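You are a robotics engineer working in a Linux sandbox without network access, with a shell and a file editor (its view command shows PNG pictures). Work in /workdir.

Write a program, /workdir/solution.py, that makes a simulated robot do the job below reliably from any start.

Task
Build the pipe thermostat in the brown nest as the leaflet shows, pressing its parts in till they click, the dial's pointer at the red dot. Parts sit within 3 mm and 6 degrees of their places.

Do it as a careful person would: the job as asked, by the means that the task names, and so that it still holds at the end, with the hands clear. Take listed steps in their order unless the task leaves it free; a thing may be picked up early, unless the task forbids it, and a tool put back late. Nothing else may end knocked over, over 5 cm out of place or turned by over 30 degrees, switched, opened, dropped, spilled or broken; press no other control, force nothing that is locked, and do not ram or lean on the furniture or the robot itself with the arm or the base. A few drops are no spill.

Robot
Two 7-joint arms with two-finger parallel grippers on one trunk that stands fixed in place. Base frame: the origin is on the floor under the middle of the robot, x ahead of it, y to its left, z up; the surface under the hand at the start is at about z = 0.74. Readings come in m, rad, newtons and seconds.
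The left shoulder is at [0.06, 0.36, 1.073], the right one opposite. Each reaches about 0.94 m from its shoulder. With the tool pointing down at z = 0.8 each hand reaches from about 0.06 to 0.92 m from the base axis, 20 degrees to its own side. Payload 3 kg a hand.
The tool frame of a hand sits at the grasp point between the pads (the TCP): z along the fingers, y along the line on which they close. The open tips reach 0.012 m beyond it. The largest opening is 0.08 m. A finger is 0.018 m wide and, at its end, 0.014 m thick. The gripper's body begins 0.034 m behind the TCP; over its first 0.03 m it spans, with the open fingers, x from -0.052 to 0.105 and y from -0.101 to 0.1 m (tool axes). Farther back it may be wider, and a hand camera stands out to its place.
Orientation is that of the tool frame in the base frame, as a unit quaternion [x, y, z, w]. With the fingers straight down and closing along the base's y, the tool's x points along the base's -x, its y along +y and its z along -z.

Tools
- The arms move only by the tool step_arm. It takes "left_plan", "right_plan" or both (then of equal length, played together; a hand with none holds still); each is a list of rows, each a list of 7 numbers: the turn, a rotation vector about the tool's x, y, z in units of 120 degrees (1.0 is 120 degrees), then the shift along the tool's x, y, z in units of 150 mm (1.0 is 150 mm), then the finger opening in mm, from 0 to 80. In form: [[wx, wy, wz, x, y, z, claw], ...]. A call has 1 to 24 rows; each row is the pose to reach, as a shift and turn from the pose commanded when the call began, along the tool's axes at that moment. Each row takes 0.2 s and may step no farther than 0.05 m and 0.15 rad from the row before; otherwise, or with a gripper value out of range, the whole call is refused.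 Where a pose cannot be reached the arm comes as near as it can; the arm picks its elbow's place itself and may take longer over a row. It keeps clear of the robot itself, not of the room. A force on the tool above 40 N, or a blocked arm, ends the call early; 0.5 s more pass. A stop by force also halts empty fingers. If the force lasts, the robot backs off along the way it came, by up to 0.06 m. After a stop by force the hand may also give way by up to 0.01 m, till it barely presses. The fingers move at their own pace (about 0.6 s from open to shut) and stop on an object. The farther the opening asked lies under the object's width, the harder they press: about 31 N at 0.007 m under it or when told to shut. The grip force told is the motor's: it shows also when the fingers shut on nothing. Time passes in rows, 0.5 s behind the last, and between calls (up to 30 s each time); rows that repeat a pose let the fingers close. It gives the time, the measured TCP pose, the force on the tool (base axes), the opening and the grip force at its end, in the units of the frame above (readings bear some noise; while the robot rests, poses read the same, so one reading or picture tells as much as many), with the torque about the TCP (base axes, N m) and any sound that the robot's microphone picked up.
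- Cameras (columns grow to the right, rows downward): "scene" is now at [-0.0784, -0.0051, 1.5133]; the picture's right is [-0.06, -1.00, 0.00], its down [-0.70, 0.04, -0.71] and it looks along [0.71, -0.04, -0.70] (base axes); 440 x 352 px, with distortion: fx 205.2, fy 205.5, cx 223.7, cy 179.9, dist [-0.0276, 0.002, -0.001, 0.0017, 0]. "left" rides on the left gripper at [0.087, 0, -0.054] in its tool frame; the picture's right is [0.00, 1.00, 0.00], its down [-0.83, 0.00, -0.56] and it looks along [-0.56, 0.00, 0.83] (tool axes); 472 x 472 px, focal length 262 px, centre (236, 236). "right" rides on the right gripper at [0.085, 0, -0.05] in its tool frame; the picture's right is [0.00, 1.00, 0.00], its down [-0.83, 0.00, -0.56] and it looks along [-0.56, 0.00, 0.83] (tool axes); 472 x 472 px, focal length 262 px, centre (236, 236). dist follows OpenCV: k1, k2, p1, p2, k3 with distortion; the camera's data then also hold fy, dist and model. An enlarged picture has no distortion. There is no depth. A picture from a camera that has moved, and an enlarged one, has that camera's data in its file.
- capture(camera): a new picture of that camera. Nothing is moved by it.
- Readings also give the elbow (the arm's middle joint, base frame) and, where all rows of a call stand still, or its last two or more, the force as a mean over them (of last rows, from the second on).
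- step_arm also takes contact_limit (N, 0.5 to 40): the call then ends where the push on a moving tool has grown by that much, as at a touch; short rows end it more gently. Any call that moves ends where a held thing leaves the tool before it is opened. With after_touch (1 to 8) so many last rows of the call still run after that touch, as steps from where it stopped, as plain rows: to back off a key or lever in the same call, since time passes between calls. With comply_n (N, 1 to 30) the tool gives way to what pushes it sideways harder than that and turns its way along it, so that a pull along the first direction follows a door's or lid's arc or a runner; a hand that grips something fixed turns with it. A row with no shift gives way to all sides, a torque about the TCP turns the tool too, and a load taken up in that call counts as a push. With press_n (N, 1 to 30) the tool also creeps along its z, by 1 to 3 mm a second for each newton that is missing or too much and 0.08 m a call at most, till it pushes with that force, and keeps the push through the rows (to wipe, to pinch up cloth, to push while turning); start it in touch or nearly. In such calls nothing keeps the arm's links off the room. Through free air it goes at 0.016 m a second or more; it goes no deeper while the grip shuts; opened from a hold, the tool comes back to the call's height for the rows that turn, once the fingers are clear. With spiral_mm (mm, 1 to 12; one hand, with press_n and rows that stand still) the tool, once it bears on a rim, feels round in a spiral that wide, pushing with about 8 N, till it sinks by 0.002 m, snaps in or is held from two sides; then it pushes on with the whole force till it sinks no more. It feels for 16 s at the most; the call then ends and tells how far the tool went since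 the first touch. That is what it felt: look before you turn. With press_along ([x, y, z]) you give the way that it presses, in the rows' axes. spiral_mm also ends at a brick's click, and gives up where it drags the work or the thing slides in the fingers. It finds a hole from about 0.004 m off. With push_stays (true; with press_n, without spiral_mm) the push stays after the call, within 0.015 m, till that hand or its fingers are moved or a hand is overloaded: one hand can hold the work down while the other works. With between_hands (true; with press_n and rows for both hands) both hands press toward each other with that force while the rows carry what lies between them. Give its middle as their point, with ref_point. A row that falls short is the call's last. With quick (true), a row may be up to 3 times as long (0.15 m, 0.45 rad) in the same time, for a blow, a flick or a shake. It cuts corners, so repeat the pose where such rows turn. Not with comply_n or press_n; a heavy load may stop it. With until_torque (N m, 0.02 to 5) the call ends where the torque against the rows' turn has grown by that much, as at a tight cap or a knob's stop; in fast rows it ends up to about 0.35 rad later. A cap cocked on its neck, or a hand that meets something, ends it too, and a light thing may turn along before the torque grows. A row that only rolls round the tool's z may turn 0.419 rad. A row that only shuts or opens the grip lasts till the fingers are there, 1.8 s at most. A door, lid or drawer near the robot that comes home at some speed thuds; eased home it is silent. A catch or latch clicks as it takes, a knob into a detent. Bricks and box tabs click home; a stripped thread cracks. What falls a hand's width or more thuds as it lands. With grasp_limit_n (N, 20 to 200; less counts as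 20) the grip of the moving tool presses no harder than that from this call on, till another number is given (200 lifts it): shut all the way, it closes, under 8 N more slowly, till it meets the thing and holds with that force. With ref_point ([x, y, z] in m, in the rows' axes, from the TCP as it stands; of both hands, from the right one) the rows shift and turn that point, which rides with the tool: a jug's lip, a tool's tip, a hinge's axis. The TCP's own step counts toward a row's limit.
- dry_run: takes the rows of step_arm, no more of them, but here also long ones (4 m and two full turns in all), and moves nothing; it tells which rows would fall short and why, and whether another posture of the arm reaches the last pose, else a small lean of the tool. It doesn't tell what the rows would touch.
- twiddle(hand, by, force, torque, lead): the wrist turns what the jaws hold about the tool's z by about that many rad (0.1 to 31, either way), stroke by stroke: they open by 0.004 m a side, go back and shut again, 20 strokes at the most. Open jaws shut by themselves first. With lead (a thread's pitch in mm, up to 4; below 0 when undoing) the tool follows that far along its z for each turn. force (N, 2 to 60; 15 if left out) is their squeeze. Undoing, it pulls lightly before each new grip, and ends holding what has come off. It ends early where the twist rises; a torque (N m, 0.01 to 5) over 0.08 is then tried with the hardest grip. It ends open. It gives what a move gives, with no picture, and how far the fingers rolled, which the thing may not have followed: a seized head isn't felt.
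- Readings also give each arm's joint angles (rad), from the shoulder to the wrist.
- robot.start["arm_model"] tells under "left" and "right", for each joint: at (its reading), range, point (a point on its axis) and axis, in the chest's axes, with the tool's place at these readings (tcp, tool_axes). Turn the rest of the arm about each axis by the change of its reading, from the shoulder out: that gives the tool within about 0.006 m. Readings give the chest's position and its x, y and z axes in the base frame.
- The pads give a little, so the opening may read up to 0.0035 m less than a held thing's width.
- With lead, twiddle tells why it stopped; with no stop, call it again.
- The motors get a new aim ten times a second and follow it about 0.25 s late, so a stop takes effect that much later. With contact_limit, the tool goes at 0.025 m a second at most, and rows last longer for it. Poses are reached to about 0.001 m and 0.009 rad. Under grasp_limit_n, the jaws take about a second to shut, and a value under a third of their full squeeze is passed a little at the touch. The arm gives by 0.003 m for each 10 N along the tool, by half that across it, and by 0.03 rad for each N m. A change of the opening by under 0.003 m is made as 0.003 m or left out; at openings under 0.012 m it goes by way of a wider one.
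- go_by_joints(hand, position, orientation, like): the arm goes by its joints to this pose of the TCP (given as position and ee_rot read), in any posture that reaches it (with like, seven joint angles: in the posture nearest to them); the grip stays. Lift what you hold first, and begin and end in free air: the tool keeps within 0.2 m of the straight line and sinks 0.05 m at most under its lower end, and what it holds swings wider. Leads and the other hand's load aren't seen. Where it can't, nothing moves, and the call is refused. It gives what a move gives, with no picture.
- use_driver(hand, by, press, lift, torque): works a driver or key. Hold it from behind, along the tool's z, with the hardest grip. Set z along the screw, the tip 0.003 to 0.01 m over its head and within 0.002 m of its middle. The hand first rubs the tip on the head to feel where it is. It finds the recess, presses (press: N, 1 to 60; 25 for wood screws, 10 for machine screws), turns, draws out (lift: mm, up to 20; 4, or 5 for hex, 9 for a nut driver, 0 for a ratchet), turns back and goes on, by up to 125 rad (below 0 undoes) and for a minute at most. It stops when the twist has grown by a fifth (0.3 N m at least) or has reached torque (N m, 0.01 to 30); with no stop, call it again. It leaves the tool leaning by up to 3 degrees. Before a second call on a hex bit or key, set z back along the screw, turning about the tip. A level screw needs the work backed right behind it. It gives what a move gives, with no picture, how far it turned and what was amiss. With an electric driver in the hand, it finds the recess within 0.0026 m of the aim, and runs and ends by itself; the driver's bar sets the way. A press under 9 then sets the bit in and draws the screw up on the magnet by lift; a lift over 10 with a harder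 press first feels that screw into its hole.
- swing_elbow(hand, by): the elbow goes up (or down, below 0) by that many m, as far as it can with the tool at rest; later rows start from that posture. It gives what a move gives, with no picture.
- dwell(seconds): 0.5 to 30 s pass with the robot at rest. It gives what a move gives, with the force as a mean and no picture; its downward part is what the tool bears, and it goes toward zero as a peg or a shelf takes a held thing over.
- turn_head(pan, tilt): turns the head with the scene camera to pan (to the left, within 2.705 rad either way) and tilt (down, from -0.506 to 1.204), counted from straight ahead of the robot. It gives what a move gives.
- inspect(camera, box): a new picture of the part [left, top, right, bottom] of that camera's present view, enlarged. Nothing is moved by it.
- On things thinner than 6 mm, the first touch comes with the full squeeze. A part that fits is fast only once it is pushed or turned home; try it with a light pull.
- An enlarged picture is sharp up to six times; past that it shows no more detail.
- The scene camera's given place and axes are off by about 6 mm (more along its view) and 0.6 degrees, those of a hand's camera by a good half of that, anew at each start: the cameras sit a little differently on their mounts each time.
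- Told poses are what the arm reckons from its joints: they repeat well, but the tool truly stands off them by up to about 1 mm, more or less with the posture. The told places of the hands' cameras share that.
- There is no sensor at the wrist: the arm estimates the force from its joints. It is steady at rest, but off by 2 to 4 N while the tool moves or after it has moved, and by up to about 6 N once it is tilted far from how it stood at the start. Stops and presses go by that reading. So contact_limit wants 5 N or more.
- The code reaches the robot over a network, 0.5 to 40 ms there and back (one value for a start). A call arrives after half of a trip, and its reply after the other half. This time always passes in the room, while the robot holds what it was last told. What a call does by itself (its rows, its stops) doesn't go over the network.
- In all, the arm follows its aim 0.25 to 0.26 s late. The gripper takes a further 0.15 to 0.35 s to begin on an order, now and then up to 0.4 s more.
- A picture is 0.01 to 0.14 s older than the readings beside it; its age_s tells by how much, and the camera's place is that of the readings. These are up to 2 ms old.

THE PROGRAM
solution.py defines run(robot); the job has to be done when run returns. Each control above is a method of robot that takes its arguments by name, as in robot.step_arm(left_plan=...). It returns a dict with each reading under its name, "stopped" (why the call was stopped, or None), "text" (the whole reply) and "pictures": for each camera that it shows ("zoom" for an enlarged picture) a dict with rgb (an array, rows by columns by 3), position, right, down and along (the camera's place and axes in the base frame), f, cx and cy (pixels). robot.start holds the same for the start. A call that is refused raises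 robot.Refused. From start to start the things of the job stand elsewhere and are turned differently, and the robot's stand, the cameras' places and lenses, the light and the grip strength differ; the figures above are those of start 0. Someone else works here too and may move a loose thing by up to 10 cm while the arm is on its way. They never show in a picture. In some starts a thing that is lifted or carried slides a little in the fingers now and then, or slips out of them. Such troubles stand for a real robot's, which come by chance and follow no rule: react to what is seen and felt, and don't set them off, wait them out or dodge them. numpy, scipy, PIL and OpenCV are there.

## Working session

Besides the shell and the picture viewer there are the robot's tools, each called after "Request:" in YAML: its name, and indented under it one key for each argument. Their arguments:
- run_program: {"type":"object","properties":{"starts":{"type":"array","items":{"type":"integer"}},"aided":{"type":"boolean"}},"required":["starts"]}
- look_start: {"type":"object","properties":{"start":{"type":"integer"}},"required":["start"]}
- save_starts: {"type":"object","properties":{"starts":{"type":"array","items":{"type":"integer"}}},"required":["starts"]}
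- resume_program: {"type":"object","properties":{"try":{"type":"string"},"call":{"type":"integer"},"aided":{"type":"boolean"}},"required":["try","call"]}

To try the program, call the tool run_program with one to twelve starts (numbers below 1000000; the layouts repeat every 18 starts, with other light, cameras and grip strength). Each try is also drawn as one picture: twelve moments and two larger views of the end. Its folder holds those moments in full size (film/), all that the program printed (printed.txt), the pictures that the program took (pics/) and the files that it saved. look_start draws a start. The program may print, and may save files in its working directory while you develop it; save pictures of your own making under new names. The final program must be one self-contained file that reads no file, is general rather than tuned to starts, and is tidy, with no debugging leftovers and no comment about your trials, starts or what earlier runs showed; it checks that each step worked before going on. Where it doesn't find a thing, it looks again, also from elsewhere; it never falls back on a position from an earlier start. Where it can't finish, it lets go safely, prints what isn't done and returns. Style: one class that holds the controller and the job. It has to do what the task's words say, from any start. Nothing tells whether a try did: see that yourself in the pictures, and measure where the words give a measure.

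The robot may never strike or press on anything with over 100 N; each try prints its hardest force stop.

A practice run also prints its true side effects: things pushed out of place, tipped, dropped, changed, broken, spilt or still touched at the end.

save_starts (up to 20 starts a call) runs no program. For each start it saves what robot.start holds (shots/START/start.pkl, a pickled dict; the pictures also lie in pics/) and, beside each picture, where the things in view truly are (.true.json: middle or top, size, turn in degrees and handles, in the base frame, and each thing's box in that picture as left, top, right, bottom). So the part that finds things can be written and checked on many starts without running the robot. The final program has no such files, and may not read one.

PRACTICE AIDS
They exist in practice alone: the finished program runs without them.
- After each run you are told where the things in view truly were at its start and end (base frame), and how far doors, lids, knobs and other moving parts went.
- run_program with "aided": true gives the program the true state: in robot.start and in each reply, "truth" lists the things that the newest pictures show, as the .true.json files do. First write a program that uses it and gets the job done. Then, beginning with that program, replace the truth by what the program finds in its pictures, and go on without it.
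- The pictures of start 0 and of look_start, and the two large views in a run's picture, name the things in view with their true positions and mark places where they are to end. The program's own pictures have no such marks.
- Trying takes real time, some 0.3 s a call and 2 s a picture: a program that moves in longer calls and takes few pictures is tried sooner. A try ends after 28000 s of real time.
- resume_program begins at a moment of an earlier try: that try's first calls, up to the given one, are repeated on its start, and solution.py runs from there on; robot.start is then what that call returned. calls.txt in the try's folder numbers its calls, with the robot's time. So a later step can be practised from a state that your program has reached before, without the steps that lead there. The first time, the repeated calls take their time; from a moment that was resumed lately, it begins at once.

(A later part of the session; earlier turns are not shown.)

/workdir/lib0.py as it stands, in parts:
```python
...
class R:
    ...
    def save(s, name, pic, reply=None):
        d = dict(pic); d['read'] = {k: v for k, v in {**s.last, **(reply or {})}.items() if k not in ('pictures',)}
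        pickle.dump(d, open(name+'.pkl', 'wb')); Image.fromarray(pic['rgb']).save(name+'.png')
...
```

```bash
cd /workdir && python - <<'EOF'
import glob,os,json
from PIL import Image, ImageDraw
for d in sorted(glob.glob('runs/040_*')):
    c=[l.split() for l in open(d+'/calls.txt')]
    caps=[int(x[0]) for x in c if x[3]=='capture']
    print(d[-3:],'wide pictures after the first survey at calls',caps[5:])
print(' '.join(x[0]+':'+x[3][:2]+'@'+x[1] for x in [l.split() for l in open('runs/040_start145/calls.txt')][-62:]))
fs=sorted(glob.glob('runs/040_start145/pics/*_zoom.png'))[-15:]
W=Image.new('RGB',(5*260,3*260))
for k,f in enumerate(fs):
    im=Image.open(f).resize((260,260)); ImageDraw.Draw(im).text((4,4),os.path.basename(f),fill=(255,255,0)); W.paste(im,((k%5)*260,(k//5)*260))
W.save('dev/tmp_145.png')
EOF
```

```text
143 wide pictures after the first survey at calls []
144 wide pictures after the first survey at calls [77, 96, 174, 177]
145 wide pictures after the first survey at calls [60, 65, 142, 265, 286, 343, 362, 401, 442, 446, 473, 476]
146 wide pictures after the first survey at calls [119]
147 wide pictures after the first survey at calls []
148 wide pictures after the first survey at calls []
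149 wide pictures after the first survey at calls []
150 wide pictures after the first survey at calls [225, 247]
151 wide pictures after the first survey at calls [139, 246]
152 wide pictures after the first survey at calls [62, 77, 91, 164, 168]
153 wide pictures after the first survey at calls []
154 wide pictures after the first survey at calls [54]
447:in@875.7 448:in@876.0 449:go@878.3 450:in@878.3 451:go@881.0 452:in@881.0 453:go@882.8 454:in@882.9 455:st@914.8 456:go@916.1 457:in@916.1 458:st@918.1 459:st@920.5 460:st@922.2 461:st@924.1 462:go@925.4 463:go@927.5 464:go@928.5 465:st@931.2 466:st@932.7 467:go@933.5 468:st@935.2 469:st@938.1 470:st@940.1 471:go@942.0 472:st@943.9 473:ca@944.0 474:in@944.1 475:go@947.0 476:ca@947.1 477:in@947.2 478:in@947.8 479:go@950.9 480:in@950.9 481:go@953.8 482:in@953.9 483:go@956.6 484:go@959.4 485:in@959.4 486:st@991.4 487:go@994.2 488:in@994.3 489:st@996.2 490:st@998.5 491:st@1000.4 492:st@1002.4 493:in@1002.4 494:go@1007.7 495:in@1007.7 496:in@1007.8 497:st@1010.5 498:in@1010.6 499:in@1010.7 500:st@1012.2 501:st@1014.9 502:st@1017.8 503:go@1018.8 504:st@1020.5 505:st@1022.4 506:in@1022.5 507:in@1022.6 508:go@1027.5
```

View /workdir/dev/tmp_145.png

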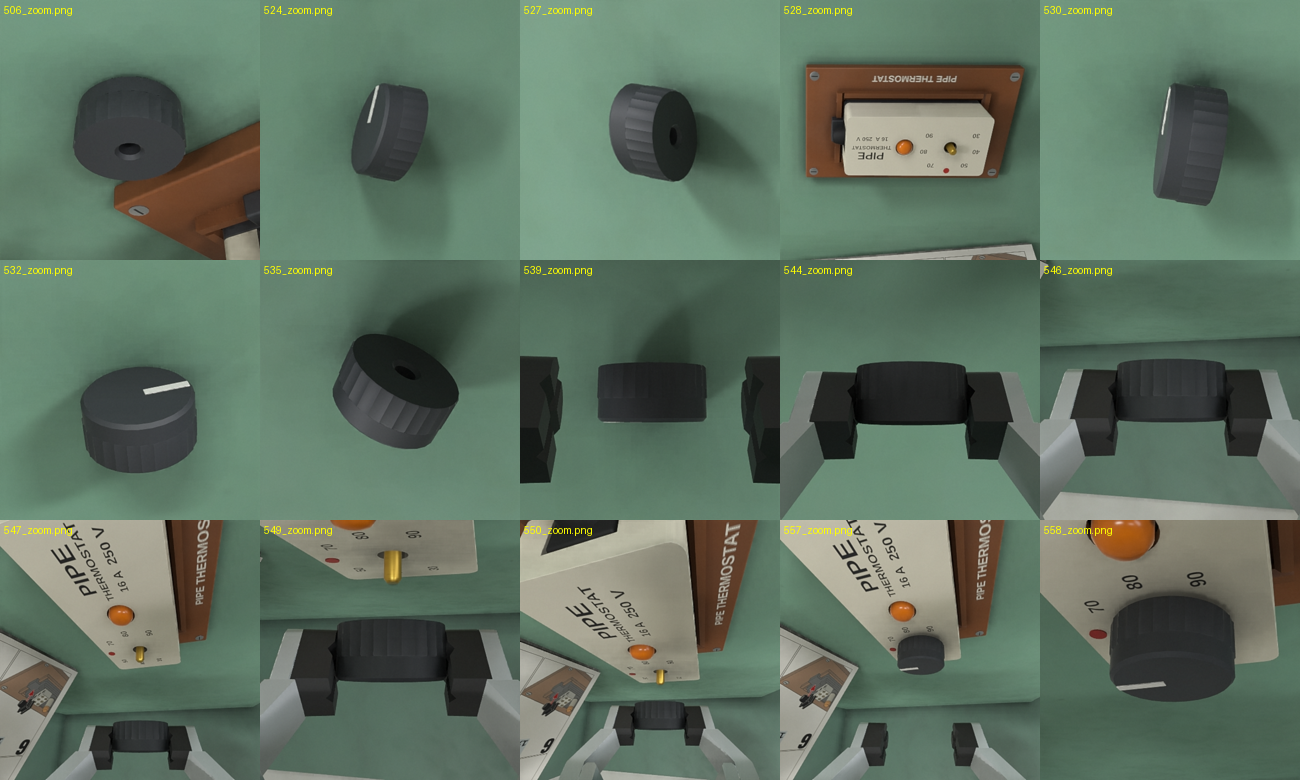

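```bash
cd /workdir && cmp solution.py dev/final_040.py && echo same && python -m py_compile solution.py && wc -l solution.py && grep -n "open(\|pickle\|truth\|imwrite\|\.save(" solution.py | head; ls runs | grep 040; ls runs/040_start144; ls runs/040_start144/pics | head -100; cat runs/040_start144/printed.txt; for s in 143 144 145 146 147 148 149 150 151 152 153 154; do echo "== $s: $(cat runs/040_start$s/printed.txt | head -5)"; done
```

```text
same
1657 solution.py
040_start143
040_start144
040_start145
040_start146
040_start147
040_start148
040_start149
040_start150
040_start151
040_start152
040_start153
040_start154
calls.txt
film
film.png
pics
printed.txt
solution.py
000_left.json
000_left.png
000_right.json
000_right.png
000_scene.json
000_scene.png
001_left.json
001_left.png
002_zoom.json
002_zoom.png
003_zoom.json
003_zoom.png
004_right.json
004_right.png
006_zoom.json
006_zoom.png
007_zoom.json
007_zoom.png
012_right.json
012_right.png
013_zoom.json
013_zoom.png
014_zoom.json
014_zoom.png
015_zoom.json
015_zoom.png
017_zoom.json
017_zoom.png
018_zoom.json
018_zoom.png
019_zoom.json
019_zoom.png
020_zoom.json
020_zoom.png
023_right.json
023_right.png
024_zoom.json
024_zoom.png
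029_left.json
029_left.png
030_zoom.json
030_zoom.png
036_zoom.json
036_zoom.png
042_zoom.json
042_zoom.png
045_zoom.json
045_zoom.png
046_zoom.json
046_zoom.png
048_zoom.json
048_zoom.png
049_zoom.json
049_zoom.png
058_zoom.json
058_zoom.png
059_zoom.json
059_zoom.png
063_zoom.json
063_zoom.png
069_zoom.json
069_zoom.png
073_zoom.json
073_zoom.png
083_zoom.json
083_zoom.png
090_zoom.json
090_zoom.png
096_right.json
096_right.png
097_zoom.json
097_zoom.png
098_zoom.json
098_zoom.png
104_zoom.json
104_zoom.png
110_zoom.json
110_zoom.png
119_right.json
119_right.png
120_zoom.json
120_zoom.png
125_zoom.json
125_zoom.png
131_zoom.json
131_zoom.png
133_zoom.json
133_zoom.png
134_zoom.json
134_zoom.png
136_zoom.json
136_zoom.png
137_zoom.json
137_zoom.png
145_zoom.json
145_zoom.png
146_zoom.json
146_zoom.png
151_zoom.json
151_zoom.png
The thermostat is built.
== 143: The thermostat is built.
== 144: The thermostat is built.
== 145: The thermostat is built.
== 146: The thermostat is built.
== 147: The thermostat is built.
== 148: The thermostat is built.
== 149: The thermostat is built.
== 150: The thermostat is built.
== 151: The thermostat is built.
== 152: The thermostat is built.
== 153: The thermostat is built.
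== 154: The thermostat is built.
```

```bash
cd /workdir && wc -l runs/040_start144/calls.txt && grep -n "press_n\|inspect\|capture" runs/040_start144/calls.txt | cut -c1-220 | head -120
```

```text
364 runs/040_start144/calls.txt
1:1 4.7 s capture
2:2 4.8 s inspect
3:3 4.8 s inspect
4:4 5.5 s capture
5:5 5.6 s inspect
6:6 5.6 s inspect
10:10 13.4 s capture
11:11 14.1 s inspect
12:12 15.3 s inspect
13:13 16.6 s inspect
14:14 17.2 s inspect
15:15 17.6 s inspect
16:16 18.0 s inspect
17:17 19.5 s inspect
19:19 22.4 s capture
20:20 22.5 s inspect
24:24 31.8 s capture
25:25 31.9 s inspect
29:29 41.4 s inspect
34:34 49.0 s inspect
36:36 54.9 s inspect
37:37 55.2 s inspect
39:39 57.9 s inspect
40:40 58.3 s inspect
47:47 69.8 s inspect
48:48 70.0 s inspect
51:51 83.5 s inspect
56:56 91.8 s inspect
59:59 97.2 s inspect
67:67 111.4 s inspect
72:72 119.0 s inspect
77:77 130.3 s capture
78:78 130.4 s inspect
79:79 132.5 s inspect
84:84 152.0 s inspect
89:89 159.6 s inspect
96:96 175.2 s capture
97:97 175.3 s inspect
101:101 185.4 s inspect
106:106 192.6 s inspect
108:108 195.0 s inspect
109:109 195.2 s inspect
111:111 198.1 s inspect
112:112 198.3 s inspect
119:119 209.7 s inspect
120:120 210.0 s inspect
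124:124 230.3 s inspect
128:128 250.4 s inspect
133:133 257.9 s inspect
135:135 261.1 s inspect
144:144 289.5 s inspect
149:149 296.9 s inspect
153:153 302.8 s inspect
163:163 318.6 s inspect
168:168 325.9 s inspect
174:174 338.2 s capture
175:175 338.6 s inspect
177:177 340.4 s capture
178:178 340.4 s inspect
179:179 341.6 s inspect
180:180 343.1 s inspect
182:182 347.1 s inspect
184:184 349.8 s inspect
187:187 355.0 s inspect
190:190 388.3 s inspect
195:195 395.6 s inspect
198:198 402.4 s inspect
207:207 428.0 s inspect
212:212 435.4 s inspect
217:217 442.9 s inspect
227:227 459.0 s inspect
232:232 466.4 s inspect
235:235 472.3 s inspect
236:236 472.4 s inspect
238:238 475.2 s inspect
239:239 475.4 s inspect
246:246 486.7 s inspect
247:247 487.0 s inspect
252:252 510.7 s inspect
257:257 518.0 s inspect
260:260 525.2 s inspect
269:269 542.0 s inspect
274:274 549.3 s inspect
276:276 551.6 s inspect
277:277 551.7 s inspect
279:279 554.5 s inspect
280:280 554.6 s inspect
287:287 566.1 s inspect
288:288 566.4 s inspect
291:291 570.7 s inspect
296:296 577.8 s inspect
299:299 583.0 s inspect
300:300 583.1 s inspect
302:302 585.8 s inspect
303:303 586.0 s inspect
307:307 591.6 s inspect
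313:313 602.8 s inspect
314:314 603.0 s inspect
318:318 613.0 s inspect
323:323 620.3 s inspect
327:327 626.1 s inspect
328:328 626.2 s inspect
330:330 629.0 s inspect
331:331 629.1 s inspect
338:338 640.5 s inspect
339:339 640.8 s inspect
344:344 647.9 s inspect
349:349 656.2 s inspect
351:351 660.8 s inspect
352:352 661.0 s inspect
354:354 663.7 s inspect
355:355 663.8 s inspect
362:362 675.1 s inspect
363:363 675.3 s inspect
```

```bash
cd /workdir && python - <<'E'
from PIL import Image, ImageDraw
import glob, os
fs=sorted(glob.glob('runs/040_start144/pics/*_zoom.png'))
print(len(fs))
fs=[f for f in fs if int(os.path.basename(f)[:3])>=290]
print([os.path.basename(f)[:3] for f in fs])
W=250;cols=7;rows=(len(fs)+cols-1)//cols
im=Image.new('RGB',(W*cols,W*rows))
for i,f in enumerate(fs):
    a=Image.open(f).convert('RGB');a.thumbnail((W,W))
    ImageDraw.Draw(a).text((3,3),os.path.basename(f)[:3],fill=(255,255,0))
    im.paste(a,((i%cols)*W,(i//cols)*W))
im.save('dev/check144.png')
E
```

```text
105
['292', '297', '300', '310', '315', '317', '318', '320', '321', '329', '330', '333', '338', '341', '342', '344', '345', '349', '356', '357', '361', '366', '370', '371', '374', '375', '382', '383', '388', '393', '395', '396', '399', '400', '407', '408']
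```

View /workdir/dev/check144.png

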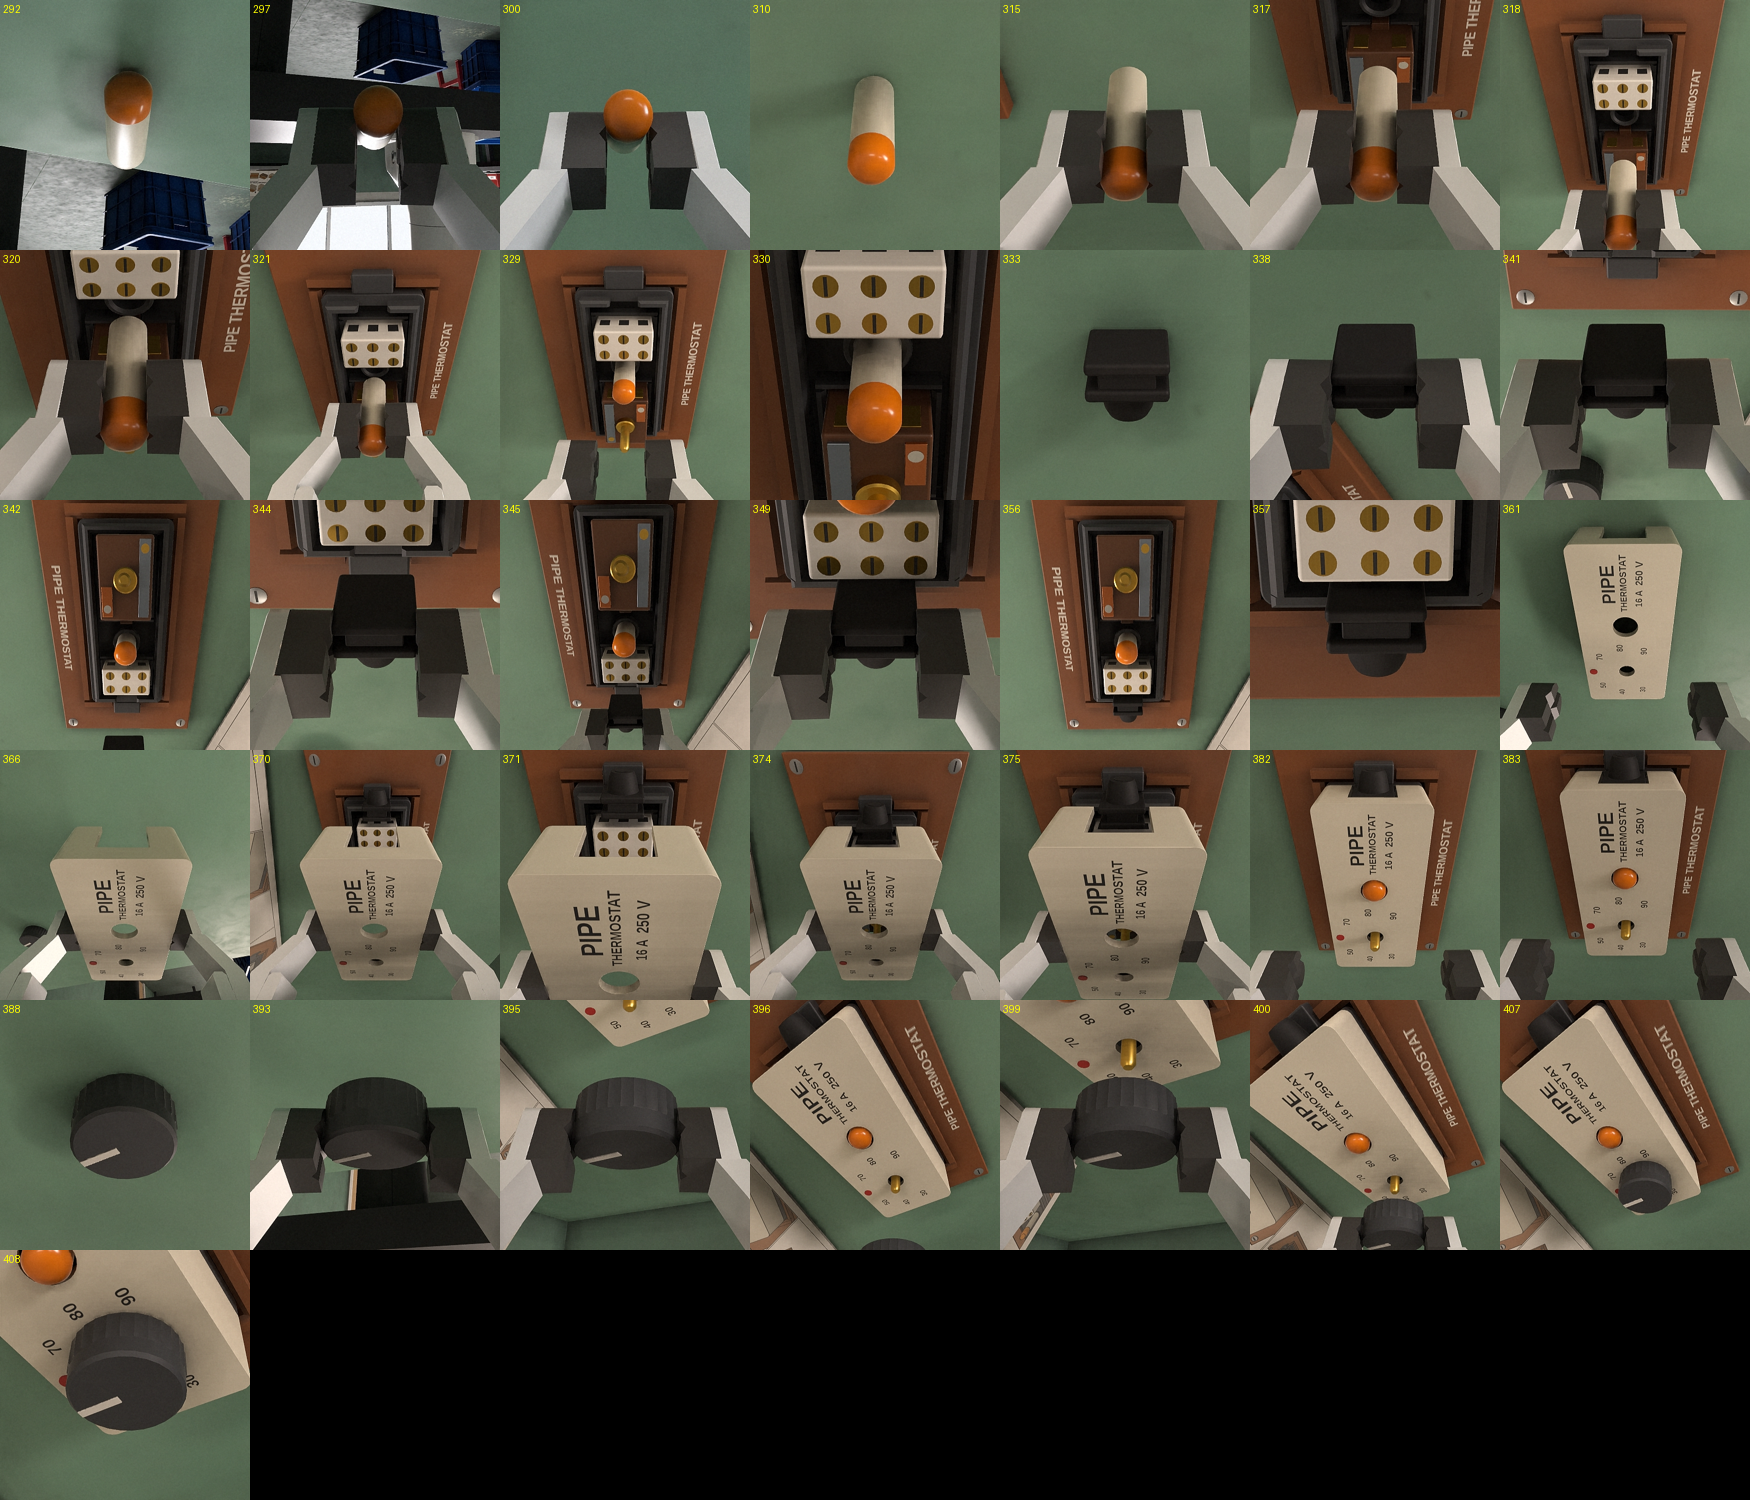

